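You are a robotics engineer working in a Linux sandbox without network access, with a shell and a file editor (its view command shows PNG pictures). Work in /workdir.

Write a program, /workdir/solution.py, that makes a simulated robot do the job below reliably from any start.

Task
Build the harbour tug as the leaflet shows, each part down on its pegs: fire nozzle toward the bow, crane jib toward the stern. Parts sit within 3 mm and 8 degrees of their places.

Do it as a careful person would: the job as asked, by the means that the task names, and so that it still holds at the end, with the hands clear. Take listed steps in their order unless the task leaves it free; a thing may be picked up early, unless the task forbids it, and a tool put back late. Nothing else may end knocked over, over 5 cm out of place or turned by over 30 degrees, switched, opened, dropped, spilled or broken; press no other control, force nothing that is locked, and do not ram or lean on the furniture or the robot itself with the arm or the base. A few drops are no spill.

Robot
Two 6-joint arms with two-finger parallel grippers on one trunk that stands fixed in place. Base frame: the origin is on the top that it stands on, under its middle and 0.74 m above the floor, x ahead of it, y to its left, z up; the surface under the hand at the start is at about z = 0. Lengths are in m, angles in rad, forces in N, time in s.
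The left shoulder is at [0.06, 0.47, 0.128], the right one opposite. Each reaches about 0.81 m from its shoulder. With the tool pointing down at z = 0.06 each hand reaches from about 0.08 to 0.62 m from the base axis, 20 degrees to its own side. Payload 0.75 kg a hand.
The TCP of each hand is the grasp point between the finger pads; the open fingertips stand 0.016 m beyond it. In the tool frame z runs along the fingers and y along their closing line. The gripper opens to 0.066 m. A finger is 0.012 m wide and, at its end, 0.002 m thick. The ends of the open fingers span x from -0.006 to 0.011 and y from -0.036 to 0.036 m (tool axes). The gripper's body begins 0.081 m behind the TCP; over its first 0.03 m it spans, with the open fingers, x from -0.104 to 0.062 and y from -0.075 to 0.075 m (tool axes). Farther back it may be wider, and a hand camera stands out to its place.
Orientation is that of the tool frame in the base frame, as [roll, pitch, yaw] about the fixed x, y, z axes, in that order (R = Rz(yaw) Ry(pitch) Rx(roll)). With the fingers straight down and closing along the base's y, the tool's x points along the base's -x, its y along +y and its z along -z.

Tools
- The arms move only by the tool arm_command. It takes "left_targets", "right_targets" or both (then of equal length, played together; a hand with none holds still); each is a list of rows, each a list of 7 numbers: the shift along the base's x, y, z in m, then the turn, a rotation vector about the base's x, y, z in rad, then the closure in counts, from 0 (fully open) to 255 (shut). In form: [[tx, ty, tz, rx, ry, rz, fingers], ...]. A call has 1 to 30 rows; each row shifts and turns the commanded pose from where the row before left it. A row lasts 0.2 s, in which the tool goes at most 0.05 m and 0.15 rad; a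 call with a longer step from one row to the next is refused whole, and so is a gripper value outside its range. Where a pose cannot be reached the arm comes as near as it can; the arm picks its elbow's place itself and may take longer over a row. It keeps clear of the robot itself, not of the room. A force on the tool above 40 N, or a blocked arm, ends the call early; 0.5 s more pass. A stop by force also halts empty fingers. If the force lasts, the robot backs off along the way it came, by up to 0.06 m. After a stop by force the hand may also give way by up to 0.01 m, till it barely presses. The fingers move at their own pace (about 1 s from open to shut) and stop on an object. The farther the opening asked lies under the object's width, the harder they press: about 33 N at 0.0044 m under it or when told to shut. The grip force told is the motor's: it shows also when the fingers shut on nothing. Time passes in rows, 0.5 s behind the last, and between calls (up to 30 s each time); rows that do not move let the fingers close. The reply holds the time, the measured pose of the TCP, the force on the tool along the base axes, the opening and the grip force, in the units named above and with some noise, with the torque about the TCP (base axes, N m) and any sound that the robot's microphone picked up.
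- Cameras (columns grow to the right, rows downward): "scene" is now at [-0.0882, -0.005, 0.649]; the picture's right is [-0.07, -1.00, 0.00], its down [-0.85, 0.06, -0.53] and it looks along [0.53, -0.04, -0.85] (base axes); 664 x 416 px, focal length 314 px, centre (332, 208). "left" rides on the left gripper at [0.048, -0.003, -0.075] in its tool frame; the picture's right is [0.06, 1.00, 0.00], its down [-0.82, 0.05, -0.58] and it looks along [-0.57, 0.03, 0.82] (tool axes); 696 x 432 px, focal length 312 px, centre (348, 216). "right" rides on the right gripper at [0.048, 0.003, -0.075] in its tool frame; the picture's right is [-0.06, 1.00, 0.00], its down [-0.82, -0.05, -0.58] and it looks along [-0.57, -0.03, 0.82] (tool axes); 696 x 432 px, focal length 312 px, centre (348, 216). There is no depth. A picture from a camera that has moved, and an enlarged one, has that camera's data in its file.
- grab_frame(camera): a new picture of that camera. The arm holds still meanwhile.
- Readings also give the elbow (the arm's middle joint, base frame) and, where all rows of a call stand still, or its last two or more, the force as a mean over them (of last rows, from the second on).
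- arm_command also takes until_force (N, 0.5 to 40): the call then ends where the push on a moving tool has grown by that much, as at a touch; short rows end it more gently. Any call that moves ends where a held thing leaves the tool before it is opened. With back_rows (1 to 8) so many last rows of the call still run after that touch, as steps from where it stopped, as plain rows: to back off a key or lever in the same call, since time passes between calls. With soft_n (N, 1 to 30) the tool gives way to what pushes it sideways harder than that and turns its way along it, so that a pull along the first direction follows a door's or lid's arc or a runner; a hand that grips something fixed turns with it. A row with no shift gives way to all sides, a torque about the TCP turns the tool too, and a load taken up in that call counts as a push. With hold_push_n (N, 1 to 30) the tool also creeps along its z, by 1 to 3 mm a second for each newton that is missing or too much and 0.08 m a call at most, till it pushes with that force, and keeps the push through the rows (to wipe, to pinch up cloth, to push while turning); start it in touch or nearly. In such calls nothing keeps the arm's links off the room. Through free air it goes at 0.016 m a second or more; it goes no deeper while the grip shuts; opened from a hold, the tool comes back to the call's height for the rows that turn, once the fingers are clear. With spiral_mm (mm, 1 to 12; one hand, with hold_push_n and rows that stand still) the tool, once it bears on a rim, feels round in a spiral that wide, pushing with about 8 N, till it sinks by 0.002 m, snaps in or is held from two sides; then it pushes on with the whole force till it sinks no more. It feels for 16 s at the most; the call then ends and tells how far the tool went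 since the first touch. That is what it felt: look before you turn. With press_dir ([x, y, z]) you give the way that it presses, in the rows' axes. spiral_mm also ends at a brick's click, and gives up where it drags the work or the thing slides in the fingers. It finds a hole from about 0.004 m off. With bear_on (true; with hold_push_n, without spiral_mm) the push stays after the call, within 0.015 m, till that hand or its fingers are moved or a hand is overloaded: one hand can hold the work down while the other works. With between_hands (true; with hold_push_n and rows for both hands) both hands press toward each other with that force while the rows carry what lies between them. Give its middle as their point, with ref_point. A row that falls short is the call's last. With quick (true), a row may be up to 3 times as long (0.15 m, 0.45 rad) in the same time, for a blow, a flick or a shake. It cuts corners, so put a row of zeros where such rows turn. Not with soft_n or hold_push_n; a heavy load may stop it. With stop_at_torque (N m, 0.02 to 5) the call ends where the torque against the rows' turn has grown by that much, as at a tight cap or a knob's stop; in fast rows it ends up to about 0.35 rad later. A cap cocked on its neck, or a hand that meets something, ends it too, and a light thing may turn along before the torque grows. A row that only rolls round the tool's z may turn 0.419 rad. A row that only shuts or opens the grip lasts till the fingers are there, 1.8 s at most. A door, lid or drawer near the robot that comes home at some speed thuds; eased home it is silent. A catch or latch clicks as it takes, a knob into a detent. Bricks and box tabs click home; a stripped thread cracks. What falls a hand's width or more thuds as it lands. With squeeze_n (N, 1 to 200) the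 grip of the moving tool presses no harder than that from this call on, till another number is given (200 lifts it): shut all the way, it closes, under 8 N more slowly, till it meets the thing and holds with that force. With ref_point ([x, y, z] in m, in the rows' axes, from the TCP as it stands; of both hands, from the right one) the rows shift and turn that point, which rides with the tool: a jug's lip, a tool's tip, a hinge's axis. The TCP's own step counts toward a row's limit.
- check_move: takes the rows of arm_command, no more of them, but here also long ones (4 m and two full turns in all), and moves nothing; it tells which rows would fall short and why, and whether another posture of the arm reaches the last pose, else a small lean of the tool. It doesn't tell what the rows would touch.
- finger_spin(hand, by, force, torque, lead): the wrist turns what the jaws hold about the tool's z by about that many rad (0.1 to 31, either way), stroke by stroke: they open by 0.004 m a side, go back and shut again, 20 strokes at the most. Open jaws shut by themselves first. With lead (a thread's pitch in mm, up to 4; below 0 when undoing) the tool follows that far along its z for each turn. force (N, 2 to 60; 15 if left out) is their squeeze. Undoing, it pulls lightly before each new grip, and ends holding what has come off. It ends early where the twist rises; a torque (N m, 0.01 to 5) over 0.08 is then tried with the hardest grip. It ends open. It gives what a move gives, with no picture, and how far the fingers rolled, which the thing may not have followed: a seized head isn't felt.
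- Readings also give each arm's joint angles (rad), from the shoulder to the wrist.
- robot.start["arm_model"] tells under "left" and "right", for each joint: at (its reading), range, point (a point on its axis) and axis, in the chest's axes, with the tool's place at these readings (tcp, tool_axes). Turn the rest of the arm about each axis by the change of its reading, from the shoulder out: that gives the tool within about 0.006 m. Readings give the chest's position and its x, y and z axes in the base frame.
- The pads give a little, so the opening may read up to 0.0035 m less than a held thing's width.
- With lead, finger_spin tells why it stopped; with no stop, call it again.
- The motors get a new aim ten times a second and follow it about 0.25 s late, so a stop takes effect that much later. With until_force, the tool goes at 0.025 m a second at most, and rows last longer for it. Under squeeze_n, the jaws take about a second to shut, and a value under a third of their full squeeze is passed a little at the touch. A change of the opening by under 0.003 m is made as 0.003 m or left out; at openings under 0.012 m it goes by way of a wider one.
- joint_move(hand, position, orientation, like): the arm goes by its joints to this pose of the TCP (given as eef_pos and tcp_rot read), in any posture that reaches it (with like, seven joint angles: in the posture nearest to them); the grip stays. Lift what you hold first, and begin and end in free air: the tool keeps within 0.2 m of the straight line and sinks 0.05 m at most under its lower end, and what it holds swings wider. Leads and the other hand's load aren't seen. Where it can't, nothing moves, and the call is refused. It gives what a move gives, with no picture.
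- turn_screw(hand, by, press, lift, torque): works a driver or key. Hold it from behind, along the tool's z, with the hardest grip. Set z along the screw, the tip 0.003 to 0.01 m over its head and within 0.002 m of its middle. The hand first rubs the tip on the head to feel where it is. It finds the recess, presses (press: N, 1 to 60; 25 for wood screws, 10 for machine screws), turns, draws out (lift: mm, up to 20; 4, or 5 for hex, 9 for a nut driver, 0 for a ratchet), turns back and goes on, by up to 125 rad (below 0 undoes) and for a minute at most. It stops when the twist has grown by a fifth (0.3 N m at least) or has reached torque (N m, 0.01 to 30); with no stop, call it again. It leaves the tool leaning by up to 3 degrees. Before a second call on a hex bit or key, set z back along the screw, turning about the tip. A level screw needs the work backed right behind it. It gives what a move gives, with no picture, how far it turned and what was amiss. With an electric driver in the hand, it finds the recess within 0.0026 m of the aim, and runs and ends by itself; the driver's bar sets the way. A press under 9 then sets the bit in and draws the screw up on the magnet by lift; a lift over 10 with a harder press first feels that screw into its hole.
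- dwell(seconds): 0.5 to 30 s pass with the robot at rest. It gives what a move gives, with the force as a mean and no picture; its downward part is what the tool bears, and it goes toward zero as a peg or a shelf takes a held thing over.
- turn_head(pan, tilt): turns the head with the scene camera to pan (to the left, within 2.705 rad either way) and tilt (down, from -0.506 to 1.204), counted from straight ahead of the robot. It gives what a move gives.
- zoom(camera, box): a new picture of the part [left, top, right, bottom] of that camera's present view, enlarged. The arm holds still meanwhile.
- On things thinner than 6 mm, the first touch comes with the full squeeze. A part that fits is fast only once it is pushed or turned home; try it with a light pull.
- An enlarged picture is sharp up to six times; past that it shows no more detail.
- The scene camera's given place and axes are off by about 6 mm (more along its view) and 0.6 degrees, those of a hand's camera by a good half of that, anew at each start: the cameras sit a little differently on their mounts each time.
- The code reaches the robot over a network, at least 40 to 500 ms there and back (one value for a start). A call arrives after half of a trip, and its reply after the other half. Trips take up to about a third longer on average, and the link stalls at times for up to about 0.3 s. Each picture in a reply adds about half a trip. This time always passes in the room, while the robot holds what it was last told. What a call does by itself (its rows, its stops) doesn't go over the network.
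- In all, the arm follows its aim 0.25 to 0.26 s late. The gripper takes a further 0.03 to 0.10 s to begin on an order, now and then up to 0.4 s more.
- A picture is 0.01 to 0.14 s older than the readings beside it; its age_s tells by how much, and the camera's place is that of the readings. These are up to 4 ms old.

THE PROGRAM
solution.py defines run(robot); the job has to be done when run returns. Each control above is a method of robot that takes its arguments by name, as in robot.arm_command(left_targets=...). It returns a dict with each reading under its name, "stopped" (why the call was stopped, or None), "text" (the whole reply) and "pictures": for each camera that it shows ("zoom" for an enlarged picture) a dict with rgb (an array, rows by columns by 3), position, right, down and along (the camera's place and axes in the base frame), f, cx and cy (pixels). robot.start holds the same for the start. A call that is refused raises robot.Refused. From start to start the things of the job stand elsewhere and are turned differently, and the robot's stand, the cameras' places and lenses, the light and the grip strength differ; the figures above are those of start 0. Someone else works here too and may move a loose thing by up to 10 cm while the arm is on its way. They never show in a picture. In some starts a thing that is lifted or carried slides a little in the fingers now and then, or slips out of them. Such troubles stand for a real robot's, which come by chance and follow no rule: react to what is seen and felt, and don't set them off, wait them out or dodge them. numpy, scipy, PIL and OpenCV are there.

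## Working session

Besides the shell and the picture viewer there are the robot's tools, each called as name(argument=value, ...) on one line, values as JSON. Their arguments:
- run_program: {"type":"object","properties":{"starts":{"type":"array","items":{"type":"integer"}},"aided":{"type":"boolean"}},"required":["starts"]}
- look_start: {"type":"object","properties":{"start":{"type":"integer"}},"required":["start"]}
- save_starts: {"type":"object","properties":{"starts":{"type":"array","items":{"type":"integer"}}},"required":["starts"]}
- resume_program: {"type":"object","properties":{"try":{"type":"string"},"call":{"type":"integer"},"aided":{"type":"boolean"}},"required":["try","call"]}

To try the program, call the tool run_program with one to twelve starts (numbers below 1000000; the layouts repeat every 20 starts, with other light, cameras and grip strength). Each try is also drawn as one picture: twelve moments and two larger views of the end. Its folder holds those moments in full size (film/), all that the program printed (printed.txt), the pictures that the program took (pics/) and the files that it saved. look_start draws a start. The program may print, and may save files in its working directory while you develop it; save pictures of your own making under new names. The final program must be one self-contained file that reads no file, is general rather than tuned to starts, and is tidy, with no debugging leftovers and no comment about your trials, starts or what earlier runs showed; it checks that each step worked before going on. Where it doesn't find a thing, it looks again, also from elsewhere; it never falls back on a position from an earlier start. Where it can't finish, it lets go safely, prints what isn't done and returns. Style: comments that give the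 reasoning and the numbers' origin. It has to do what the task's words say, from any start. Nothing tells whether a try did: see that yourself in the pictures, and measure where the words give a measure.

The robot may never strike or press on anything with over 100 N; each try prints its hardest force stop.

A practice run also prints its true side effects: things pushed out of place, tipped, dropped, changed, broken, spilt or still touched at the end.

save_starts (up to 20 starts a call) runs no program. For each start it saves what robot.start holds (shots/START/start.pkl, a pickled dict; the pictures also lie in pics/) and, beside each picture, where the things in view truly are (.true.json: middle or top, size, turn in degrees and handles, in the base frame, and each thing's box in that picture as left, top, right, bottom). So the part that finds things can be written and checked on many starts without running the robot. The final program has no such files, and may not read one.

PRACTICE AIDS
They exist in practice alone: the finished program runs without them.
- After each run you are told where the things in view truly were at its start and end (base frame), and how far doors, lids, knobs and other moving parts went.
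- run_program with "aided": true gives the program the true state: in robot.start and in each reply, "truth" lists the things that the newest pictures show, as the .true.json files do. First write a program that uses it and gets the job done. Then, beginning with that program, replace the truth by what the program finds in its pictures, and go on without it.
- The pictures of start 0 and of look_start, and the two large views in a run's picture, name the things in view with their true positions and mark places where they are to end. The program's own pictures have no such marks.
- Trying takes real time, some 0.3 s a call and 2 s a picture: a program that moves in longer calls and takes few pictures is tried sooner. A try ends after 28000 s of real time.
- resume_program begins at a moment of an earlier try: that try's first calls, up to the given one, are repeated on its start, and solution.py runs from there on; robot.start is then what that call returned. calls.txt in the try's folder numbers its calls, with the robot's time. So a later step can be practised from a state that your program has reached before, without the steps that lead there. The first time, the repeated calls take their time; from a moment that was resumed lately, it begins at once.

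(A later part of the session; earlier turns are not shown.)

```bash
cd /workdir; cat src/40_arm.py src/45_gauge.py src/55_plan.py
```

```text
# --------------------------------------------------------------------------
# The arms.
# --------------------------------------------------------------------------

DOWN = np.diag([-1.0, 1.0, -1.0, 1.0])
UPPER_ARM, FOREARM, HAND = 305.8, 300.0, 199.7    # from robot.start["arm_model"]
LINK_RADIUS = 42
FULL_GAP = 65.9


class Mishap(Exception):
    """Something didn't go as planned; the step is tried again from what is seen."""


class Impasse(Mishap):
    """A mishap that another try is unlikely to mend."""


class Eye:
    """A camera: `name` is the robot's word for it, `camera` its true pose."""

    def shoot(self):
        self.wide = Picture(self.robot.grab_frame(camera=self.name)["pictures"][self.name])
        return self.wide

    def zoom(self, points, border=1.15):
        """A picture that is enlarged to these points (true frame)."""
        return self.enlarge(self.wide.box_round(carry(inverse(self.camera), points), border))

    def enlarge(self, box):
        return Picture(self.robot.zoom(camera=self.name, box=box)["pictures"]["zoom"])

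    def mosaic(self, points, times):
        """One picture, so many times enlarged, of those tiles that show some of the points."""
        pixels = self.shoot().project(carry(inverse(self.camera), points))
        pixels = pixels[self.wide.inside(pixels)]
        tile = self.wide.size // times
        first = np.minimum(pixels.min(0), self.wide.size - tile * (np.ptp(pixels, axis=0) // tile + 1)).clip(min=0) // 1
        corners = first + tile * np.unique((pixels - first) // tile, axis=0)
        return stitch(self.wide, [self.enlarge([*corner, *corner + tile]) for corner in corners.tolist()])

    def covers(self):
        """What is always in this camera's view, as (shape, pose in its frame)."""
        return []


class Arm(Eye):
    """One arm, moved by poses in the true frame, with its hand camera."""

    # The opening in mm at these closures.
    CLOSURES = (255, 200, 160, 120, 80, 40, 0)
    GAPS = (0, 14, 25, 35.1, 44.9, 56.2, FULL_GAP)

    # Pictures to search are enlarged so many times, and reach so far.
    TIMES, RANGE = 2, 480

    LEAST = np.array([1, 1, 1, 0.7, 0.7, 4]) * 1e-3

    def __init__(self, robot, side):
        self.robot, self.name = robot, side
        self.sign = 1 if side == "left" else -1
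        self.shoulder = np.array([60.0, 470.0 * self.sign, 128.0])
        # At rest, the hand is out of the head's view and the other hand's way.
        self.rest = upright(260, 470 * self.sign, 330) @ DOWN
        self.take(robot.start)
        self.wide = Picture(robot.start["pictures"][side])
        self.lens = inverse(self.forward(self.joints)) @ self.wide.read
        self.mount, self.knows_mount = self.lens, False
        self.errors = np.zeros(12)
        self.aim = self.forward(self.joints)
        self.closure = 0
        self.free, self.adrift = False, True
        self.load, self.load_quality = None, 0
        self.travel, self.bias = np.zeros(6), np.zeros(6)
        # How far a joint's command leads it at rest, after moving down and
        # after moving up: friction, measured in free air and learned further.
        self.lead = np.array([[-2.0, -26, -19, -2, -3, -3], [2, -3, -2, 2, 5, 3]]) * 1e-3

    def take(self, reply):
        """Takes this arm's readings from a reply."""
        turn = Rotation.from_euler("xyz", reply[self.name + "_tcp_rot"]).as_matrix()
        self.joints = self.solve(pose(1000 * np.array(reply[self.name + "_eef_pos"]), turn))
        self.posture = list(reply[self.name + "_joint angles"])
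        self.gap = 1000 * reply[self.name + "_opening"]
        self.stopped = reply["stopped"] or ("out of reach" if "out of reach" in reply["text"] else None)
        self.text = reply["text"]

    def forward(self, q):
        """The tool's pose at waist, shoulder, elbow, forearm, wrist and roll angles."""
        upper = rotation((0, 0, q[0])) @ rotation((0, q[1], 0))
        fore = upper @ rotation((0, q[2], 0))
        hand = fore @ rotation((0, 0, q[3])) @ rotation((0, q[4], 0)) @ rotation((0, 0, q[5]))
        return pose(self.shoulder + UPPER_ARM * upper[:, 2] + FOREARM * fore[:, 2] + HAND * hand[:, 2], hand)

    def solve(self, T):
        """The joint angles for a pose, elbow up; a bend of 0 means out of reach."""
        wrist = T[:3, 3] - HAND * T[:3, 2] - self.shoulder
        waist = math.atan2(wrist[1], wrist[0])
        bend = math.acos(np.clip((wrist @ wrist - UPPER_ARM ** 2 - FOREARM ** 2) / (2 * UPPER_ARM * FOREARM), -1, 1))
        lean = (math.atan2(math.hypot(*wrist[:2]), wrist[2])
                - math.atan2(FOREARM * math.sin(bend), UPPER_ARM + FOREARM * math.cos(bend)))
        R = (rotation((0, 0, waist)) @ rotation((0, lean + bend, 0))).T @ T[:3, :3]
        return np.array([waist, lean, bend, math.atan2(R[1, 2], R[0, 2]),
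                         math.acos(np.clip(R[2, 2], -1, 1)), math.atan2(R[2, 1], -R[2, 0])])

    def true_pose(self, joints, errors=None):
        """Where the tool truly is: each joint reads off by a constant, and so does the tool."""
        errors = self.errors if errors is None else errors
        return self.forward(joints + errors[:6]) @ twist(errors[6:])

    def joints_for(self, T):
        return self.solve(T @ inverse(twist(self.errors[6:]))) - self.errors[:6]

    @property
    def tool(self):
        return self.true_pose(self.joints)

    @property
    def camera(self):
        return self.tool @ self.mount

    @staticmethod
    def in_range(q, spare=0.07):
        """Whether the joints keep so many rad from their ends, and the arm from being straight or folded."""
        return (0.2 + 3 * spare < q[2] < 2.96 - 3 * spare and abs(q[0]) < 2.8 - spare and abs(q[3]) < 1.4 - spare
                and 0.23 + spare < q[4] < 2.19 - spare and abs(q[5]) < 3.04 - spare)

    def reaches(self, T):
        return self.in_range(self.joints_for(T))

    def strain(self, T):
        """The cost of working at a pose: a nearly straight or folded arm is less exact."""
        bend = self.joints_for(T)[2]
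        return 4 * (bend - np.clip(bend, 1.1, 2.3)) ** 2 if self.reaches(T) else math.inf

    def eased(self, T, pull):
        """The pose drawn up to `pull` mm toward the middle of the arm's reach, and on till it is in reach."""
        for more in range(0, 300, 10):
            wrist = (T[:3, 3] - HAND * T[:3, 2] - self.shoulder) * (1, 1, 0)
            drawn = pose(unit(wrist) * np.clip(280 - np.linalg.norm(wrist), -pull - more, pull + more)) @ T
            if self.reaches(drawn):
                break
        return drawn

    def parked_at(self, T):
        return np.linalg.norm(T[:3, 3] - self.rest[:3, 3]) < 40

    def path(self, start, goal, pace):
        """Joint angles along a way that swings round the shoulder, a pace (mm) apart."""
        a, b = (self.forward(q)[:3, 3] - self.shoulder for q in (start, goal))
        swing = wrap(math.atan2(b[1], b[0]) - math.atan2(a[1], a[0]))
        count = max(1, math.ceil(max(np.linalg.norm(b - a) / pace, abs(swing) * 400 / pace,
                                     np.abs(goal - start)[3:].max() / 0.13)))
        steps = []
        for share in np.arange(1, count) / count:
            T = self.forward(start + share * (goal - start))
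            radius = (1 - share) * math.hypot(*a[:2]) + share * math.hypot(*b[:2])
            angle = math.atan2(a[1], a[0]) + share * swing
            T[:3, 3] = self.shoulder + (radius * math.cos(angle), radius * math.sin(angle), a[2] + share * (b[2] - a[2]))
            steps.append(self.solve(T))
        return steps + [goal]

    def leads(self, q):
        """How far each command leads its joint when that goes down, and up.

        The shoulder's friction grows with the reach, as its load does.
        """
        leads = self.lead.copy()
        leads[:, 1] -= np.array([8e-5, 1e-5]) * (UPPER_ARM * math.sin(q[1]) + FOREARM * math.sin(q[1] + q[2]) - 420)
        return leads

    def learn_lag(self):
        """Takes up what the last move in free air showed of the joints' friction."""
        lag, joints = self.solve(self.aim) - self.joints, np.arange(6)
        way = (self.travel > 0).astype(int)
        miss = np.clip(lag - self.leads(self.joints)[way, joints], -0.02, 0.02)
        self.lead[way, joints] += 0.1 * miss * (np.abs(self.travel) > 0.02)
        low, high = off = lag - self.leads(self.joints)
        self.bias = np.where(self.travel != 0, off[way, joints], np.clip(self.bias, high, low))
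        self.travel = np.zeros(6)

    def steps(self, poses, pace):
        steps = [self.joints]
        for T in poses:
            steps += self.path(steps[-1], self.joints_for(T), pace)
        return steps[1:]

    def move(self, *poses, pace=35, gap=None, touch=False):
        """Moves through the poses; with `touch`, the last may lie beyond a surface."""
        if gap is not None:
            self.closure = self.closure_for(gap)
        self.follow(self.steps(poses, pace), touch)

    def follow(self, steps, touch):
        """Leads the joints through these angles, each by its friction in the way that it goes.

        What the last move was off by holds for some 30 mm of way.
        """
        if self.free:
            self.learn_lag()
        q, lag, aims = self.joints, self.solve(self.aim) - self.joints, []
        for step in steps:
            change = np.where(np.abs(step - q) * len(steps) ** 0.5 > self.LEAST, step - q, 0)
            self.bias *= math.exp(-np.linalg.norm(change[:3]) * 400 / 30)
            self.travel = np.where(self.travel * change >= 0, self.travel + change, change)
            low, high = self.leads(step) + self.bias
            lag = np.where(change == 0, np.clip(lag, low, high), np.where(change > 0, high, low))
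            aims.append(self.forward(step + lag))
            q = step
        self.free = False
        if touch:
            self.travel = np.zeros(6)
        self.send(aims)
        self.free = not touch

    def send(self, aims, rest=2):
        """Sends the rows that lead through these commanded poses, then rests."""
        rows = []
        for T in aims:
            step = self.row(self.aim, T)
            parts = math.ceil(max(np.linalg.norm(step[:3]) / 0.049, np.linalg.norm(step[3:]) / 0.149, 1))
            rows += [(step / parts).tolist() + [self.closure]] * parts
            self.aim = T
        rows += [[0.0] * 6 + [self.closure]] * rest
        for first in range(0, len(rows), 30):
            self.take(self.robot.arm_command(**{self.name + "_targets": rows[first:first + 30]}))
            if self.stopped:
                # The robot has set its command to where the arm stands.
                self.aim, self.adrift, self.travel = self.forward(self.joints), True, np.zeros(6)
                #D note('   STOP', self.text)
                raise Mishap(f"the {self.name} arm was stopped: {self.stopped}")

    def anchor(self):
        """Sets the commanded pose outright, a little above the hand, where it isn't known."""
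        aim = self.eased(raised(self.forward(self.joints), 10), 0)
        self.take(self.robot.joint_move(
            hand=self.name, position=(aim[:3, 3] / 1000).tolist(),
            orientation=Rotation.from_matrix(aim[:3, :3]).as_euler("xyz").tolist(),
            like=self.posture))
        self.aim, self.adrift, self.free = aim, False, False

    def closure_for(self, gap):
        return round(np.interp(gap, self.GAPS, self.CLOSURES))

    def grip(self, gap):
        self.closure = self.closure_for(gap)
        self.send([], rest=3)

    def covers(self, loaded=True):
        view = inverse(self.mount)
        load = [(SHAPES[self.load.name], view @ self.load.pose)] if self.load and loaded else []
        return [(Shape(finger_pieces(self.gap, FINGER)), view)] + load

    def find_fingers(self):
        """Finds where the camera truly sits from the open fingers in its picture."""
        shape, guess = fingertips(self.gap), inverse(self.lens)
        pictures = [self.shoot(), self.zoom(carry(self.tool, shape.corners[shape.corners[:, 2] > 0]), 1.7)]
        # The camera is off by about 3 mm and 0.3 degrees.
        shift = adjoint(self.lens)
        start = slide(shape, self.wide, [guess], 11, 0.4)[0][1]
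        fit = Fit(shape, pictures, guess, shift @ spread(3, 0.3) @ shift.T, start=start, rough=2.0)
        if fit.quality > 0.55:
            self.mount = inverse(fit.T)
        return fit.quality > 0.55

    def refusals(self, poses, gap):
        """Asks the robot about a way through these poses, as it keeps clear of itself.

        Gives the rows that would fall short, counted back from the last one.
        """
        steps = self.steps(poses, 35)
        aims = [self.aim] + [self.forward(q) for q in steps[::-math.ceil(len(steps) / 30)][::-1]]
        rows = [self.row(a, b).tolist() + [self.closure_for(gap)] for a, b in zip(aims, aims[1:])]
        short = re.search(r"fall short: row ([\d, ]+)", self.robot.check_move(**{self.name + "_targets": rows})["text"])
        return [len(rows) - int(row) for row in short[1].split(",")] if short else []

    def admits(self, T, gap):
        """Whether the robot lets the hand work at a pose. It objects up to 225 mm from its own body."""
        near = min(np.linalg.norm(T[:2, 3] - self.shoulder[:2]), np.linalg.norm(T[:2, 3])) < 230
        return not near or 0 not in self.refusals([self.eased(raised(T, 130), 60), T], gap)

    @staticmethod
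    def row(a, b):
        return np.append((b[:3, 3] - a[:3, 3]) / 1000, rotation_vector(b[:3, :3] @ a[:3, :3].T))

    def bones(self, T):
        """The upper arm's bend, the elbow and the wrist at a pose.

        The upper arm runs 300 mm straight, 0.197 rad behind its line to the elbow.
        """
        waist, lean, bend = self.joints_for(T)[:3]
        outward = np.array([math.cos(waist), math.sin(waist), 0])
        back, upper, fore = (math.sin(a) * outward + math.cos(a) * UP for a in (lean - 0.197, lean, lean + bend))
        return self.shoulder + np.array([300 * back, UPPER_ARM * upper, UPPER_ARM * upper + FOREARM * fore])

    def body(self):
        """The links and the hand as they stand, each as (shape, pose)."""
        joints = [self.shoulder, *self.bones(self.tool)]
        links = [lathe("black", [(LINK_RADIUS, 0), (LINK_RADIUS, np.linalg.norm(b - a))], a, b - a, 8)
                 for a, b in zip(joints, joints[1:])]
        return [(Shape(links), np.eye(4)), (hand(round(self.gap)), self.tool)]


class Head(Eye):
    """The scene camera."""

    name = "scene"
    TIMES, RANGE = 4, 1200

    def __init__(self, robot):
        self.robot = robot
        self.wide = Picture(robot.start["pictures"]["scene"])
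        self.errors = np.zeros(6)

    @property
    def camera(self):
        return self.wide.read @ twist(self.errors)

    def turn(self, pan):
        self.robot.turn_head(pan=pan, tilt=0.95)
        self.shoot()


class Gauge:
    """A Kalman filter that uses the hull as a gauge for both arms and the head.

    Each sight of the hull tells where it stands and how far the joints and
    cameras read off.
    """

    def __init__(self, left, right, head):
        self.state = np.zeros(34)
        left.errors, right.errors, head.errors, self.place = np.split(self.state, [12, 24, 30])
        self.place[2] = DECK_HEIGHT
        arm = [1.2 * DEG] * 3 + [2.5 * DEG] * 3 + [1.0] * 3 + [0.3 * DEG] * 3
        self.doubt = np.diag(np.array(arm + arm + [5, 5, 8] + [0.6 * DEG] * 3 + [0, 0, 0.1, 0]) ** 2)

    @property
    def hull(self):
        return upright(*self.place)

    def loosen(self, mm, degrees):
        """Allows for the hull having been pushed about this much."""
        for k, sigma in ((30, mm), (31, mm), (33, degrees * DEG)):
            self.doubt[k, k] += sigma ** 2

    def expect(self, eye):
        """The hull's pose in a camera's frame, its covariance and its slopes to the state."""
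        guess = inverse(eye.camera) @ self.hull
        slopes = np.zeros((6, len(self.state)))
        for k in range(len(self.state)):
            self.state[k] += 1e-4
            slopes[:, k] = untwist(inverse(guess) @ inverse(eye.camera) @ self.hull) / 1e-4
            self.state[k] -= 1e-4
        # What constant errors don't explain of a camera's place.
        shift = adjoint(inverse(guess))
        return guess, slopes @ self.doubt @ slopes.T + shift @ spread(0.3, 0.1) @ shift.T, slopes

    def learn(self, expected, fit):
        guess, doubt, slopes = expected
        gain = self.doubt @ slopes.T @ np.linalg.inv(doubt)
        self.state += gain @ untwist(inverse(guess) @ fit.T)
        self.doubt -= gain @ (doubt - fit.doubt) @ gain.T



# --------------------------------------------------------------------------
# Planning: which hand takes a part, and how. A cost of 1 is that of a hand
# which leans by 30 degrees.
# --------------------------------------------------------------------------

LOOK = pose((0, 0, -58))    # from a grip back to where the hand looks; it clears the mast
HOVER = 32                  # from this high the camera sees the peg past a small part
TO_TAKE, TO_LEAVE = 10, 7   # the fingers open by so much more than a part's width

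Hold = collections.namedtuple("Hold", "tool width cost skew", defaults=[0])
Pick = collections.namedtuple("Pick", "cost arm part turn hold direct")


def by_cost(option):
    return option[0]


def turns(name):
    """The turns about its upright after which a part is the same."""
    count = 12 if name == "capstan" else 1 if name in ONE_WAY else 2
    return [upright(0, 0, 0, 2 * math.pi * k / count) for k in range(count)]


@functools.lru_cache(maxsize=None)
def holds(name):
    """The ways to hold a part, each with the tool's pose in the part's frame.

    The hand leans about the pads' middle, 4 mm behind the 10 mm wide tips.
    """
    height, *widths = GRIPS[name]
    found = []
    for quarter in range(4 if name in ONE_WAY else 2):
        width = widths[1 - quarter % 2]
        for lean in np.array([0, 15, -15, 30, -30, 42, -42]) * DEG if width else ():
            pads = upright(0, 0, height + 4 * math.cos(lean) + 5 * abs(math.sin(lean)), quarter * math.pi / 2)
            tool = pads @ pose(turn=rotation((0, lean, 0))) @ DOWN @ inverse(PADS)
            found.append(Hold(tool, width, (lean / (30 * DEG)) ** 2 + width / 100))
    return found


@functools.lru_cache(maxsize=None)
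def pinches(name):
    """Holds that are askew by up to 45 degrees, for a part that can't be reached squarely.

    The fingers turn the part as they shut, or else hold it by two corners.
    """
    found = []
    for hold, skew in itertools.product(holds(name), np.array([15, -15, 30, -30, 45, -45]) * DEG):
        tool = upright(0, 0, 1, skew) @ hold.tool
        x, y, z = carry(inverse(tool), SHAPES[name].cloud).T
        # A finger widens by 0.28 mm a side for each mm from its tip.
        width = 2 * np.abs(y[(z < TIP_REACH + 2) & (np.abs(x - TIP_X) < 8 + 0.28 * (TIP_REACH - z))]).max()
        if width + TO_LEAVE < FULL_GAP:
            found.append(Hold(tool, width, hold.cost + abs(skew) / (15 * DEG) + (width - hold.width) / 10, skew))
    return found


class Planner:
    def __init__(self, room):
        self.room = room
        self.mishaps = collections.Counter()

    def cost(self, arm, poses, gap, but=None):
        """What it costs to work at the first pose, coming by way of the others."""
        if not all(arm.reaches(T) for T in poses):
            return math.inf
        space = min(self.room.clearance(arm, T, gap, but=but) for T in poses)
        if space <= 0 or not arm.admits(poses[0], gap):
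            return math.inf
        return arm.strain(poses[0]) + max(0, 2.5 - space)

    def on_table(self, arm, T, hold, but=None):
        return self.cost(arm, [T, T @ pose((0, 0, -25)), T @ LOOK], hold.width + TO_TAKE, but)

    def seatings(self, arm, step, tool, width, but=None):
        """The turns with which a held part can be set on its pegs, as (cost, turn), best first.

        The fingertips may come down to the deck: they are tried 2 mm higher.
        """
        seat = self.room.gauge.hull @ self.room.seat(step)
        found = [(self.cost(arm, [raised(seat @ turn @ tool, h) for h in (2, 15, HOVER)], width + TO_LEAVE - 2, but), turn)
                 for turn in turns(step.name)]
        return sorted((item for item in found if item[0] < math.inf), key=by_cost)

    def finishes(self, step, but=None):
        """The hands and holds with which a step can be done, as (cost, arm, hold), best first."""
        found = [(cost + hold.cost, arm, hold) for arm in self.room.arms for hold in holds(step.name)
                 for cost, _ in self.seatings(arm, step, hold.tool, hold.width, but)[:1]]
        if not found:
            raise Impasse(f"no hand can reach the place of the {step.name}")
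        return sorted(found, key=by_cost)

    def picks(self, parts, ways, direct):
        """The picks of these parts in the ways given as (cost, arm, hold)."""
        found = [Pick(cost + self.on_table(arm, part.pose @ turn @ hold.tool, hold, part)
                      + self.mishaps[part.name, arm.name, hold.width, hold.cost], arm, part, turn, hold, direct)
                 for part in parts for cost, arm, hold in ways for turn in turns(part.name)]
        return [pick for pick in found if pick.cost < math.inf]

    def choices(self, parts, finishes):
        """The picks for a step, best first. One that isn't direct needs a stopover, which costs about 4."""
        name, relay = parts[0].name, 4 + finishes[0][0]
        direct = self.picks(parts, finishes, True)
        yield from sorted((pick for pick in direct if pick.cost <= relay), key=by_cost)
        direct = [pick for pick in direct if pick.cost > relay]
        for kind in (holds, pinches):
            ways = [(relay + hold.cost, arm, hold) for arm in self.room.arms for hold in kind(name)]
            yield from sorted(direct + self.picks(parts, ways, False), key=by_cost)
            direct = []

    def blame(self, pick):
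        """Makes a hold that went wrong dearer, so that the next try is another."""
        self.mishaps[pick.part.name, pick.arm.name, pick.hold.width, pick.hold.cost] += 1

    def stopovers(self, arm, finishes):
        """Tool poses that set the held part on the table for one of the finishes, best first.

        A part that has swung far in the fingers is stood as upright as it can
        be: beyond these leans, the hand's camera or its box meet the table.
        """
        shape, tool = SHAPES[arm.load.name], inverse(arm.load.pose)
        lean = math.atan2(tool[2, 0], -tool[2, 2])
        stance = pose(turn=rotation(tool[:3, 1] * (np.clip(lean, -48 * DEG, 38 * DEG) - lean)))
        stance = raised(stance, -carry(stance, shape.corners)[:, 2].min())
        hold, options = Hold(stance @ tool, arm.gap + 1, 0), []
        for spot in grid(range(90, 500, 30), range(-300, 301, 30), 0):
            if self.room.space_round(spot[None] + (0, 0, 8), np.zeros(1)) > 28:
                for place in (upright(*spot, yaw) for yaw in np.arange(12) * math.pi / 6):
                    strain = arm.strain(place @ hold.tool)
                    if strain < math.inf:
                        cost, other, after = min(((more + other.strain(place @ after.tool), other, after)
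                                                  for more, other, after in finishes[:8]), key=by_cost)
                        options.append((strain + cost, place, other, after))
        # Tight places are kept for last, and so are those that need another stopover.
        kept = []
        for _, place, other, after in sorted(options, key=by_cost):
            if len(kept) < 60 and self.room.space_round(carry(place, shape.cloud), np.zeros(len(shape.cloud))) > 20:
                T, later = place @ hold.tool, place @ after.tool
                cost = self.on_table(arm, T, hold)
                if cost < math.inf:
                    cost += min(10, self.on_table(other, later, after))
                    if cost < arm.strain(T) + min(9, other.strain(later)) + 0.1:
                        yield T
                    else:
                        kept.append((cost, T))
        yield from (T for _, T in sorted(kept, key=by_cost))
```

```bash
cd /workdir; cat src/60_look.py src/37_survey.py src/36_scan.py
```

```text
# --------------------------------------------------------------------------
# Looking: for the hull, for loose parts, and at what a hand is doing.
# --------------------------------------------------------------------------

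class Lookout:
    PANS = (0.3, -0.45)    # between them, the head sees the whole table
    SURE = 0.5             # the least quality of a fit that is believed

    def __init__(self, room, head):
        self.room, self.gauge, self.head = room, room.gauge, head
        self.lost_hull = False

    def covers(self, eye, things):
        """What a camera has before it, as (shape, pose in its frame)."""
        return eye.covers() + [(shape, inverse(eye.camera) @ T) for shape, T, *_ in things]

    def tug(self, eye, pictures, things=()):
        """Fits the tug to pictures, a wide one first, and lets the gauge learn. Gives its pose."""
        shape, covers = self.room.tug(), self.covers(eye, things)
        for _ in range(2):
            expected = guess, doubt, _ = self.gauge.expect(eye)
            start, reach = guess, 2.5 * math.sqrt(np.trace(doubt[:3, :3]))
            if reach > 3:
                swing = math.ceil(2.5 * math.sqrt(doubt[5, 5]) / DEG)
                poses = [guess @ upright(0, 0, 0, yaw * DEG) for yaw in range(-swing, swing + 1)]
                starts = [T for _, T, _ in slide(shape, pictures[0], poses, min(reach, 60), 1.0, covers)[:3]]
                # From one start, a fit may catch the rail but the wrong sides of the pegs.
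                start = max((Fit(shape, pictures[:1], guess, doubt, covers, T, rough)
                             for T in [guess, *starts] for rough in (2, 6)), key=by_quality).T
            fit = Fit(shape, pictures, guess, doubt, covers, start)
            miss = untwist(inverse(guess) @ fit.T)
            #D note('   tug', eye.name, 'q', fit.quality, 'reach', reach, 'maha', miss @ np.linalg.solve(doubt, miss), tw(inverse(guess) @ fit.T))
            # A fit that is seven standard deviations off has caught on something else.
            if fit.quality > 0.55 and miss @ np.linalg.solve(doubt, miss) < 7 ** 2:
                self.gauge.learn(expected, fit)
                self.lost_hull = False
                return eye.camera @ fit.T
            self.gauge.loosen(8, 3)
        self.lost_hull = True
        raise Mishap(f"the {eye.name} camera doesn't find the tug")

    def find_hull(self):
        """Finds the hull anew with the head."""
        self.room.park_both()
        for pan in (-0.1, *self.PANS):
            self.head.turn(pan)
            hull, score = scan_for_hull(self.head.wide, self.head.camera)
            #D note('scan hull', score, tw(hull))
            if score > 0.3:
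                self.gauge.place[:] = *hull[:3, 3], yaw_of(hull)
                self.gauge.loosen(8, 3)
                with contextlib.suppress(Mishap):
                    self.tug(self.head, [self.head.wide, self.head.zoom(carry(hull, HULL.corners))])
                    return
        raise Mishap("the hull is not to be seen")

    def calibrate(self, arm):
        """Looks at the hull from five postures that are as unlike as can be."""
        arm.grip(FULL_GAP)
        views = []
        for back, lean, roll, along in itertools.product((150, 80), (0, 25), (0, 1.4, -1.4, 2.6, -2.6), (0, -70, 70, -130, 130)):
            target = carry(self.gauge.hull, (along, 0, 0))
            heading = math.atan2(*(target - arm.shoulder)[1::-1])
            T = upright(*target, heading) @ twist((0, 0, 0, 0, -lean * DEG, 0)) @ upright(0, 0, back, roll) @ DOWN
            # As yet, the fingertips may be 25 mm from where they are read.
            if arm.strain(T) < 1 and self.room.clearance(arm, T, FULL_GAP) > 30:
                views.append(T)
        joints = np.array([arm.joints_for(T) for T in views]).reshape(-1, 6) * (2, 2, 2, 1, 1, 0.4)
        unlike, seen = np.full(len(views), math.inf), 0
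        for _ in range(min(len(views), 9)):
            k = unlike.argmax()
            unlike = np.minimum(unlike, np.linalg.norm(joints - joints[k], axis=1))
            if seen < 5 and self.room.go(arm, views[k]):
                arm.knows_mount = arm.knows_mount or arm.find_fingers()
                with contextlib.suppress(Mishap):
                    if arm.knows_mount:
                        self.tug(arm, [arm.shoot()])
                        seen += 1
        #D note('calibrated', arm.name, seen, len(views), arm.errors[:6] / DEG, arm.errors[6:9], arm.errors[9:] / DEG, tw(inverse(arm.lens) @ arm.mount))
        if seen < 3:
            raise Mishap(f"the {arm.name} hand gets too few views of the hull")

    def find_furniture(self):
        """Finds the leaflets and the wall; what isn't found keeps its cautious place."""
        self.room.park_both()
        cards = []
        for pan in self.PANS:
            self.head.turn(pan)
            cards += scan_for_cards(self.head.wide, self.head.camera)
        self.room.cards = self.room.cards if len(cards) < 2 else []
        for _, card in sorted(cards, key=lambda item: -item[0]):
            if all(abs(card[1, 3] - other[1, 3]) > 0.9 * CARD_WIDTH for other in self.room.cards):
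                self.room.cards.append(card)
        y, score = scan_for_wall(self.head.wide, self.head.camera)
        if score > 0.6:
            self.room.wall = y
        #D note('cards', [(round(s, 2), T[:2, 3].round()) for s, T in cards], 'wall', y, score)

    def missing(self):
        """The names of the parts that are yet to be built in and whose place isn't known."""
        wanted = collections.Counter(step.name for step in LEAFLET if step not in self.room.built)
        return list(wanted - collections.Counter(part.name for part in self.room.loose))

    def in_view(self, eye, camera, points):
        """Which points a camera at this pose would see well, with a part's room round them."""
        seen = carry(inverse(camera), points)
        things = self.room.fixtures() + [thing for arm in self.room.arms if arm is not eye for thing in arm.body()]
        shown = eye.wide.inside(eye.wide.project(seen), 25) & (np.linalg.norm(seen, axis=1) < eye.RANGE)
        covers = eye.covers() + [(shape, inverse(camera) @ T) for shape, T, *_ in things]
        shown[shown] = ~hidden_by(covers, seen[shown], 6)
        return shown

    def survey(self, eye, cells, unseen):
        """Searches the unseen cells that a camera has in view, and marks them as seen."""
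        shown = self.in_view(eye, eye.camera, cells) & (unseen > 0)
        if not shown.any():
            return
        points = (cells[shown, None] + grid((-40, 0, 40), (-40, 0, 40), 0)).reshape(-1, 3)
        things = self.room.fixtures() + [thing for arm in self.room.arms if arm is not eye for thing in arm.body()]
        picture = eye.mosaic(points, eye.TIMES)
        survey = Survey(picture, eye.camera, self.covers(eye, things))
        wanted = collections.Counter(step.name for step in LEAFLET if step not in self.room.built)
        found = [Part(sighting.name, sighting.pose) for sighting in survey.parts(wanted)]
        #D note('survey', eye.name, int(shown.sum()), [(p.name, p.pose[:2, 3].round()) for p in found])
        # A part that shows in a new place is most likely one that no longer shows in its old one.
        known = sorted(self.room.loose, key=lambda part: self.in_view(eye, eye.camera, part.pose[None, :3, 3])[0])
        self.room.loose = []
        for part in found + known:
            if wanted[part.name] and all(np.linalg.norm((part.pose - other.pose)[:3, 3]) > 12 for other in self.room.loose):
                wanted[part.name] -= 1
                self.room.loose.append(part)
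        # Where something shows that wasn't made out, a closer look is worth more.
        unseen[shown] *= np.where(survey.unexplained(cells[shown]), 3 if eye is self.head else 0.2, 0)

    def search(self, near=None):
        """Looks for the missing parts: with the head, then with the hands where it can't see."""
        room = self.room
        cells = grid(*(range(low + 20, high, 20) for low, high in zip(*TABLE)), 10)
        cells = cells[cells[:, 1] > room.wall]
        # Someone may have moved a part by 100 mm; a dropped one may roll on.
        for radius in (math.inf,) if near is None else (150, math.inf):
            unseen = 1.0 * (np.linalg.norm((cells - (0 if near is None else near))[:, :2], axis=1) < radius)
            for arm in room.arms:
                if radius < math.inf and not arm.parked_at(arm.tool):
                    self.survey(arm, cells, unseen)
            for pan in self.PANS:
                if self.missing():
                    room.park_both()
                    self.head.turn(pan)
                    self.survey(self.head, cells, unseen)
            views = self.vantages(cells) if self.missing() else []
            for _ in range(12):
                if not self.missing():
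                    return
                arm, T, shown = view = max(views, key=lambda view: unseen @ view[2])
                #D note('next view', arm.name, tw(T), float(unseen @ shown), self.missing())
                if unseen @ shown < 1:
                    break
                views = [other for other in views if other is not view]
                if room.go(arm, T, FULL_GAP):
                    self.survey(arm, cells, unseen)

    def vantages(self, cells):
        """Poses from which a hand may search, as (arm, pose, the cells that it would see)."""
        views = []
        for arm, heading, reach, roll in itertools.product(self.room.arms, range(-125, 126, 25), (200, 340, 480), (0, 1.4, -1.4, 2.8)):
            T = upright(*arm.shoulder[:2], 0, heading * DEG) @ upright(reach, 0, 210, roll) @ DOWN
            if arm.reaches(T) and self.room.clearance(arm, T, FULL_GAP) > 22:
                views.append((arm, T, self.in_view(arm, T @ arm.mount, cells)))
        return views

    def loose_part(self, arm, part):
        """Measures a part from close by, and its neighbours. Says whether it is there."""
        wide = arm.shoot()
        zoom = arm.zoom(carry(part.pose, SHAPES[part.name].corners[:, None] + grid((-12, 12), (-12, 12), 0)).reshape(-1, 3), 1)
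        for thing in [other for other in self.room.loose if np.linalg.norm((other.pose - part.pose)[:3, 3]) < 130]:
            guess = inverse(arm.camera) @ thing.pose
            fit = locate(SHAPES[thing.name], zoom if thing is part else wide,
                         [guess @ upright(0, 0, 0, yaw * DEG) for yaw in (0, -3, 3, -6, 6)],
                         spread((8, 8, 2.5), (0.8, 0.8, 10)), 12, self.covers(arm, self.room.things(thing)))
            #D note('   part' if thing is part else '    other', thing.name, 'q', fit.quality, tw(inverse(guess) @ fit.T), 'z', (arm.camera @ fit.T)[2, 3])
            if fit.quality > self.SURE:
                thing.pose = arm.camera @ fit.T
            elif thing is part:
                return False
        return True

    def load(self, arm, picture=None):
        """Measures how a part sits in the fingers.

        It is looked for where it was. If it fits worse there than it did, it
        may have slid or swung between the pads, or else be held askew.
        """
        shape, held = SHAPES[arm.load.name], arm.load.pose
        view, covers, into_part = inverse(arm.mount), arm.covers(loaded=False), adjoint(inverse(held) @ PADS)
        snug, swung, askew = (into_part @ doubt @ into_part.T for doubt in (
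            spread((0.7, 0.4, 0.7), (0.8, 1.5, 1)), spread((8, 0.5, 8), (1.5, 10, 2)), spread(6, 10)))
        picture = picture or arm.zoom(carry(arm.tool @ held, shape.corners), 1.5)
        fit = locate(shape, picture, [view @ held], snug, 1, covers)
        #D note('   load q', fit.quality, tw(inverse(PADS) @ arm.mount @ fit.T @ inverse(held) @ PADS))
        # The fingers may catch a tall part again, far above their first hold.
        shifts = [depth * unit(PADS[:3, 3] - arm.mount[:3, 3]) for depth in (-5, 0, 5, 10)]
        shifts += [-drop * held[:3, 2] for drop in np.arange(12, shape.high[2] - 5, 6)]
        for swings, yaws, doubt in ((range(-70, 71, 5), [0], swung), ((0, -12, 12), range(-60, 61, 6), askew)):
            if fit.quality > max(self.SURE, arm.load_quality - 0.08):
                break
            poses = [view @ PADS @ twist((0, 0, 0, 0, swing * DEG, 0)) @ inverse(PADS)
                     @ pose(shift) @ held @ upright(0, 0, 0, yaw * DEG)
                     for shift, swing, yaw in itertools.product(shifts, swings, yaws)]
            rough = locate(shape, arm.shoot(), poses, doubt, 20, covers).T
            close = Fit(shape, [arm.zoom(carry(arm.camera @ rough, shape.corners), 1.5)], rough, doubt, covers)
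            #D note('   load q', close.quality, tw(inverse(PADS) @ arm.mount @ close.T @ inverse(held) @ PADS))
            fit = max(fit, close, key=by_quality)
        if fit.quality < self.SURE:
            raise Mishap(f"the {arm.load.name} is not to be seen in the fingers")
        arm.load.pose, arm.load_quality = arm.mount @ fit.T, fit.quality

    def seat(self, arm, step, pictures, things=()):
        """Where a step's part belongs (true frame), from a wide and a close picture."""
        self.gauge.loosen(0.5, 0.2)
        hull = self.tug(arm, pictures, things)
        if step.support != "hull":
            # The support has 0.3 mm of play on its own pegs.
            support = hull @ self.room.built[STEP_OF[step.support]]
            fit = self.built_part(arm, pictures[1], step.support, support, spread(0.3, 0.5), things)
            #D note('   support q', fit.quality, fit.length, tw(inverse(support) @ arm.camera @ fit.T))
            if fit.quality > self.SURE:
                return arm.camera @ fit.T @ pose(step.place)
        return hull @ self.room.seat(step)

    def built_part(self, eye, picture, name, T, doubt, things=()):
        """The fit of a part of the tug that is expected at a pose (true frame)."""
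        others = [thing for thing in self.room.fixtures()[2:] if np.linalg.norm((thing[1] - T)[:3, 3]) > 4]
        return locate(SHAPES[name], picture, [inverse(eye.camera) @ T], doubt, 1.5, self.covers(eye, [*others, *things]))


# --------------------------------------------------------------------------
# Finding loose parts: spots that stand out, each tried with every shape.
# --------------------------------------------------------------------------

def tints(rgb):
    """Redness, yellowness and log brightness: shade changes only the last."""
    top = rgb.max(-1) + 10.0
    return np.stack([(rgb[..., 0] - rgb[..., 1]) / top, (rgb[..., 1] - rgb[..., 2]) / top, np.log(top)], -1)


PAINT_TINTS = tints(np.array(list(PAINTS.values()), float)) - (0, 0, math.log(165))


def likeness(seen, paint):
    """0 to 1; casts and shadows shift the hue by about 0.12, the brightness by 0.4."""
    return np.exp(-0.5 * np.sum(((seen - paint) / (0.12, 0.15, 0.4)) ** 2, -1))


def paint_match(shape, T, picture, light, covers):
    """How well the colours inside a shape's outline suit its paints."""
    eye = inverse(T)[:3, 3]
    points, face = shape.surface(eye, 120)
    seen = carry(T, points)
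    pixels = picture.project(seen)
    keep = picture.inside(pixels) & ~shape.hides(eye, points) & ~hidden_by(covers, seen, 0.7)
    colours = tints(picture.colours(pixels[None], 0.5)[0]) - (0, 0, light)
    # Upright faces are darker by 0.4.
    paints = PAINT_TINTS[shape.paints[face]] - np.outer(1 - np.abs(shape.normals[face, 2]), (0, 0, 0.4))
    return likeness(colours, paints)[keep].sum() / (keep.sum() + 3)


def standing(shape, camera, T, like):
    """The pose `like`, shifted level until its middle lies in line with that of T (camera frame)."""
    middle, ray = carry(like, shape.middle), camera[:3, :3] @ carry(T, shape.middle)
    return pose(camera[:3, 3] + ray * (middle[2] - camera[2, 3]) / ray[2] - middle) @ like


class Sighting:
    """The best fit of a part near some poses (true frame), up to a reach (mm) off them."""

    def __init__(self, name, picture, camera, poses, reach, covers, light):
        self.name, shape, view = name, SHAPES[name], inverse(camera)
        middle = carry(view @ poses[0], shape.middle)
        picture = picture.crop(picture.project(middle[None]), (shape.radius + reach + 4) * 1.3 * picture.f / middle[2])
        self.pose, self.quality, self.paint, self.length = poses[0], 0, 0, 0
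        tried = slide(shape, picture, [view @ T for T in poses], reach, max(0.7, shape.radius / 55), covers)
        for score, T, k in tried[:2]:
            if score < 0.33:
                break
            T = view @ standing(shape, camera, T, poses[k])
            fit = Fit(shape, [picture], T, spread((3, 3, 1), (0.3, 0.3, 5)), covers, rough=1.0)
            if fit.quality > self.quality:
                self.pose, self.quality, self.length = camera @ fit.T, fit.quality, fit.length
                self.paint = paint_match(shape, fit.T, picture, light, covers)

    @property
    def good(self):
        """The right shape has a quality of about 0.7, the best wrong one under 0.5."""
        return self.quality > 0.55 and self.paint > 0.33 and self.length > 5 * SHAPES[self.name].radius


class Survey:
    """Searches a picture for loose parts, leaving out what the known things cover."""

    def __init__(self, picture, camera, covers):
        self.picture, self.camera, self.covers = picture, camera, list(covers)
        half = cv2.resize(picture.rgb, None, fx=0.5, fy=0.5, interpolation=cv2.INTER_AREA)
        self.tints = tints(cv2.GaussianBlur(half.astype(np.float32), (0, 0), 0.8))
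        ground = tints(cv2.medianBlur(half, 61).astype(np.float32))
        # At the mat's border, a pixel may be like the ground a little way off.
        # Shadows only darken, so a darker pixel must differ twice as much.
        odd = np.ones(half.shape[:2], bool)
        for shift in ((0, 0), (10, 0), (-10, 0), (0, 10), (0, -10)):
            step = (self.tints - np.roll(ground, shift, (0, 1))) / np.float32((0.1, 0.1, 0.15))
            step[..., 2] = np.maximum(step[..., 2], -step[..., 2] / 2)
            odd &= np.einsum("ijk,ijk->ij", step, step) > 1
        # The tiles that weren't taken are black.
        self.open = (half.max(2) > 0).astype(np.uint8)
        for v, row in enumerate(self.open):
            depth, places = self.meet(np.c_[np.arange(len(row)), np.full(len(row), v)], 10)
            row &= (depth > 0) & (depth < 1300) & np.all((places > TABLE[0]) & (places < TABLE[1]), 1)
        for shape, T in self.covers:
            self.blot(self.open, shape, T)
        self.light = np.median(ground[..., 2][self.open > 0]) if self.open.any() else 0
        self.odd = cv2.morphologyEx(odd * self.open, cv2.MORPH_OPEN, np.ones((2, 2)))

    def meet(self, cells, height):
        """The depths at which these half-size pixels see a level, and the places there."""
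        slopes = (2 * cells + 0.5 - self.picture.centre) / self.picture.f
        rays = slopes @ self.camera[:3, :2].T + self.camera[:3, 2]
        depth = (height - self.camera[2, 3]) / np.minimum(rays[..., 2], -1e-3)
        return depth, self.camera[:2, 3] + depth[..., None] * rays[..., :2]

    def blot(self, mask, shape, T):
        """Clears a shape's image, and two pixels round it, from a half-size mask."""
        for _, rings in shape.pieces:
            seen = carry(T, rings.reshape(-1, 3))
            seen = seen[seen[:, 2] > 10]
            if len(seen) > 2:
                border = cv2.convexHull((self.picture.project(seen) / 2).round().astype(np.int32))
                cv2.fillConvexPoly(mask, border, 0)
                cv2.polylines(mask, [border], True, 0, 5)

    def spots(self, odd):
        """The cells of each spot that is big enough to be some of a part (50 square mm)."""
        count, labels = cv2.connectedComponents(cv2.morphologyEx(odd, cv2.MORPH_CLOSE, np.ones((7, 7))))
        cells = np.argwhere(odd)[:, ::-1]
        labels = labels[odd > 0]
        spots = []
        for spot in (cells[labels == k] for k in range(1, count)):
            # A large one may be several things that touch: it is cut into squares of 70 mm at most.
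            share = (spot - spot.min(0)) / (np.ptp(spot, axis=0) + 1)
            square = (share * np.ceil(np.ptp(spot, axis=0) * self.pitch(spot) / 70)).astype(int) @ (1, 100)
            spots += [spot[square == k] for k in np.unique(square)]
        return spots

    def pitch(self, cells):
        """The size in mm of a half-size pixel at a spot."""
        return 2 * self.meet(cells[0], 10)[0] / self.picture.f if len(cells) else 0

    def try_spot(self, cells, names):
        colours = self.tints[cells[:, 1], cells[:, 0]] - (0, 0, self.light - 0.2)
        area = (likeness(colours[:, None], PAINT_TINTS) > 0.4).sum(0) * self.pitch(cells) ** 2
        centre, radius = cv2.minEnclosingCircle(cells.astype(np.float32))
        radius *= self.pitch(cells)
        found = []
        for name in names:
            shape = SHAPES[name]
            place = self.meet(np.array(centre), shape.middle[2])[1]
            face = shape.surface(self.camera[:3, 3] - (*place, 0), 60)[1]
            # Of a large pale part, only some of the rim may stand out.
            need = np.bincount(shape.paints[face], minlength=len(PAINTS)) / 60 * min(shape.radius, 28) ** 2
            if np.minimum(need, area).sum() < 0.3 * need.sum():
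                continue
            sighting = self.sight(name, place, abs(radius - shape.radius) + 6)
            if sighting.quality > 0.45:
                # A long part also fits fairly well beside its place.
                again = self.sight(name, carry(sighting.pose, shape.middle)[:2], 0.7 * shape.radius)
                found.append(max(sighting, again, key=by_quality))
        return found

    def sight(self, name, place, reach):
        shape = SHAPES[name]
        poses = [upright(*place, 0, yaw) @ pose(-shape.middle * (1, 1, 0))
                 for yaw in np.arange(0, math.pi * (2 if name in ONE_WAY else 1), 2.5 / shape.radius)]
        return Sighting(name, self.picture, self.camera, poses, reach, self.covers, self.light)

    def parts(self, names):
        """Sightings of the named parts. What one leaves of its spot is tried again."""
        found, waiting = [], self.spots(self.odd)
        while waiting:
            cells = waiting.pop()
            cells = cells[self.odd[cells[:, 1], cells[:, 0]] > 0]
            if len(cells) * self.pitch(cells) ** 2 < 50:
                continue
            good = [sighting for sighting in self.try_spot(cells, names) if sighting.good]
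            if good:
                best = max(good, key=lambda sighting: (sighting.quality - 0.45) * sighting.paint * sighting.length)
                found.append(best)
                self.covers.append((SHAPES[best.name], inverse(self.camera) @ best.pose))
                self.blot(self.odd, *self.covers[-1])
                rest = np.zeros_like(self.odd)
                rest[cells[:, 1], cells[:, 0]] = self.odd[cells[:, 1], cells[:, 0]]
                if rest.sum() < len(cells):
                    waiting += self.spots(rest)
        return found

    def unexplained(self, points):
        """Which points (true frame) have something odd about them that wasn't made out."""
        share = cv2.blur(self.odd.astype(np.float32), (17, 17))
        pixels = self.picture.project(carry(inverse(self.camera), points)) / 2
        return cv2.remap(share, pixels[None].astype(np.float32), None, cv2.INTER_LINEAR)[0] > 0.12


def grid(xs, ys, z):
    return np.array([(x, y, z) for x in xs for y in ys], np.float32)


def scan(level, picture, camera, inner, outer, places, yaws):
    """Tries an outline at every place and yaw, as pairs of points astride it.

    A pair counts for it where the level is 0.1 or more higher at the inner
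    point. Gives each place's best score, from -1 to 1, and the yaw of that.
    """
    view = inverse(camera).astype(np.float32)
    origins = carry(view, places)[:, None]
    scores = []
    for yaw in yaws:
        turn = (view[:3, :3] @ rotation((0, 0, yaw))).astype(np.float32)
        within, without = (cv2.remap(level, picture.project(origins + points @ turn.T).astype(np.float32), None,
                                     cv2.INTER_LINEAR, borderValue=math.nan) for points in (inner, outer))
        scores.append(np.nan_to_num(np.tanh((within - without) / 0.1)).mean(1))
    return np.max(scores, 0), np.asarray(yaws)[np.argmax(scores, 0)]


def scan_for_hull(picture, camera):
    """The rough pose of the deck, which is greener than the mat and the table."""
    red, green, blue = np.log(picture.blurred(1) + 10).transpose(2, 0, 1)
    level = 0.5 * np.minimum(green - red, green - blue)
    inner, outer = (hull_ring(inset, 0)[::2] for inset in (14, -8))
    places = grid(range(100, 520, 10), range(-500, 400, 10), DECK_HEIGHT)
    scores, yaws = scan(level, picture, camera, inner, outer, places, np.arange(0, 360, 4) * DEG)
    return upright(*places[scores.argmax()], yaws[scores.argmax()]), scores.max()


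def scan_for_cards(picture, camera):
    """The standing leaflets, as (score, pose): their paper is the brightest thing about."""
    # Closing wipes out the lines that are printed near a card's border.
    level = cv2.morphologyEx(np.log(picture.rgb.mean(2, np.float32) + 10), cv2.MORPH_CLOSE, np.ones((3, 3)))
    places = grid(range(380, 640, 4), range(-700, 800, 5), 0)
    scores, yaws = scan(level, picture, camera, card_border(4), card_border(-4), places, np.arange(-9, 10, 1.5) * DEG)
    found = []
    while scores.max() > 0.3:
        k = scores.argmax()
        found.append((scores[k], upright(*places[k], yaws[k])))
        scores[np.abs(places[:, 1] - places[k, 1]) < 0.95 * CARD_WIDTH] = 0
    return found


def scan_for_wall(picture, camera):
    """The y of the wall on the right, from the dark crease along its foot, and a score."""
    line = grid(range(200, 620, 10), [0], 0)
    places = grid([0], range(-1000, -560, 3), 0)
    level = np.log(picture.rgb.mean(2, np.float32) + 10)
    scores = scan(level, picture, camera, line + (0, 9, 0), line - (0, 3, 0), places, [0])[0]
    return places[scores.argmax(), 1], scores.max()
```

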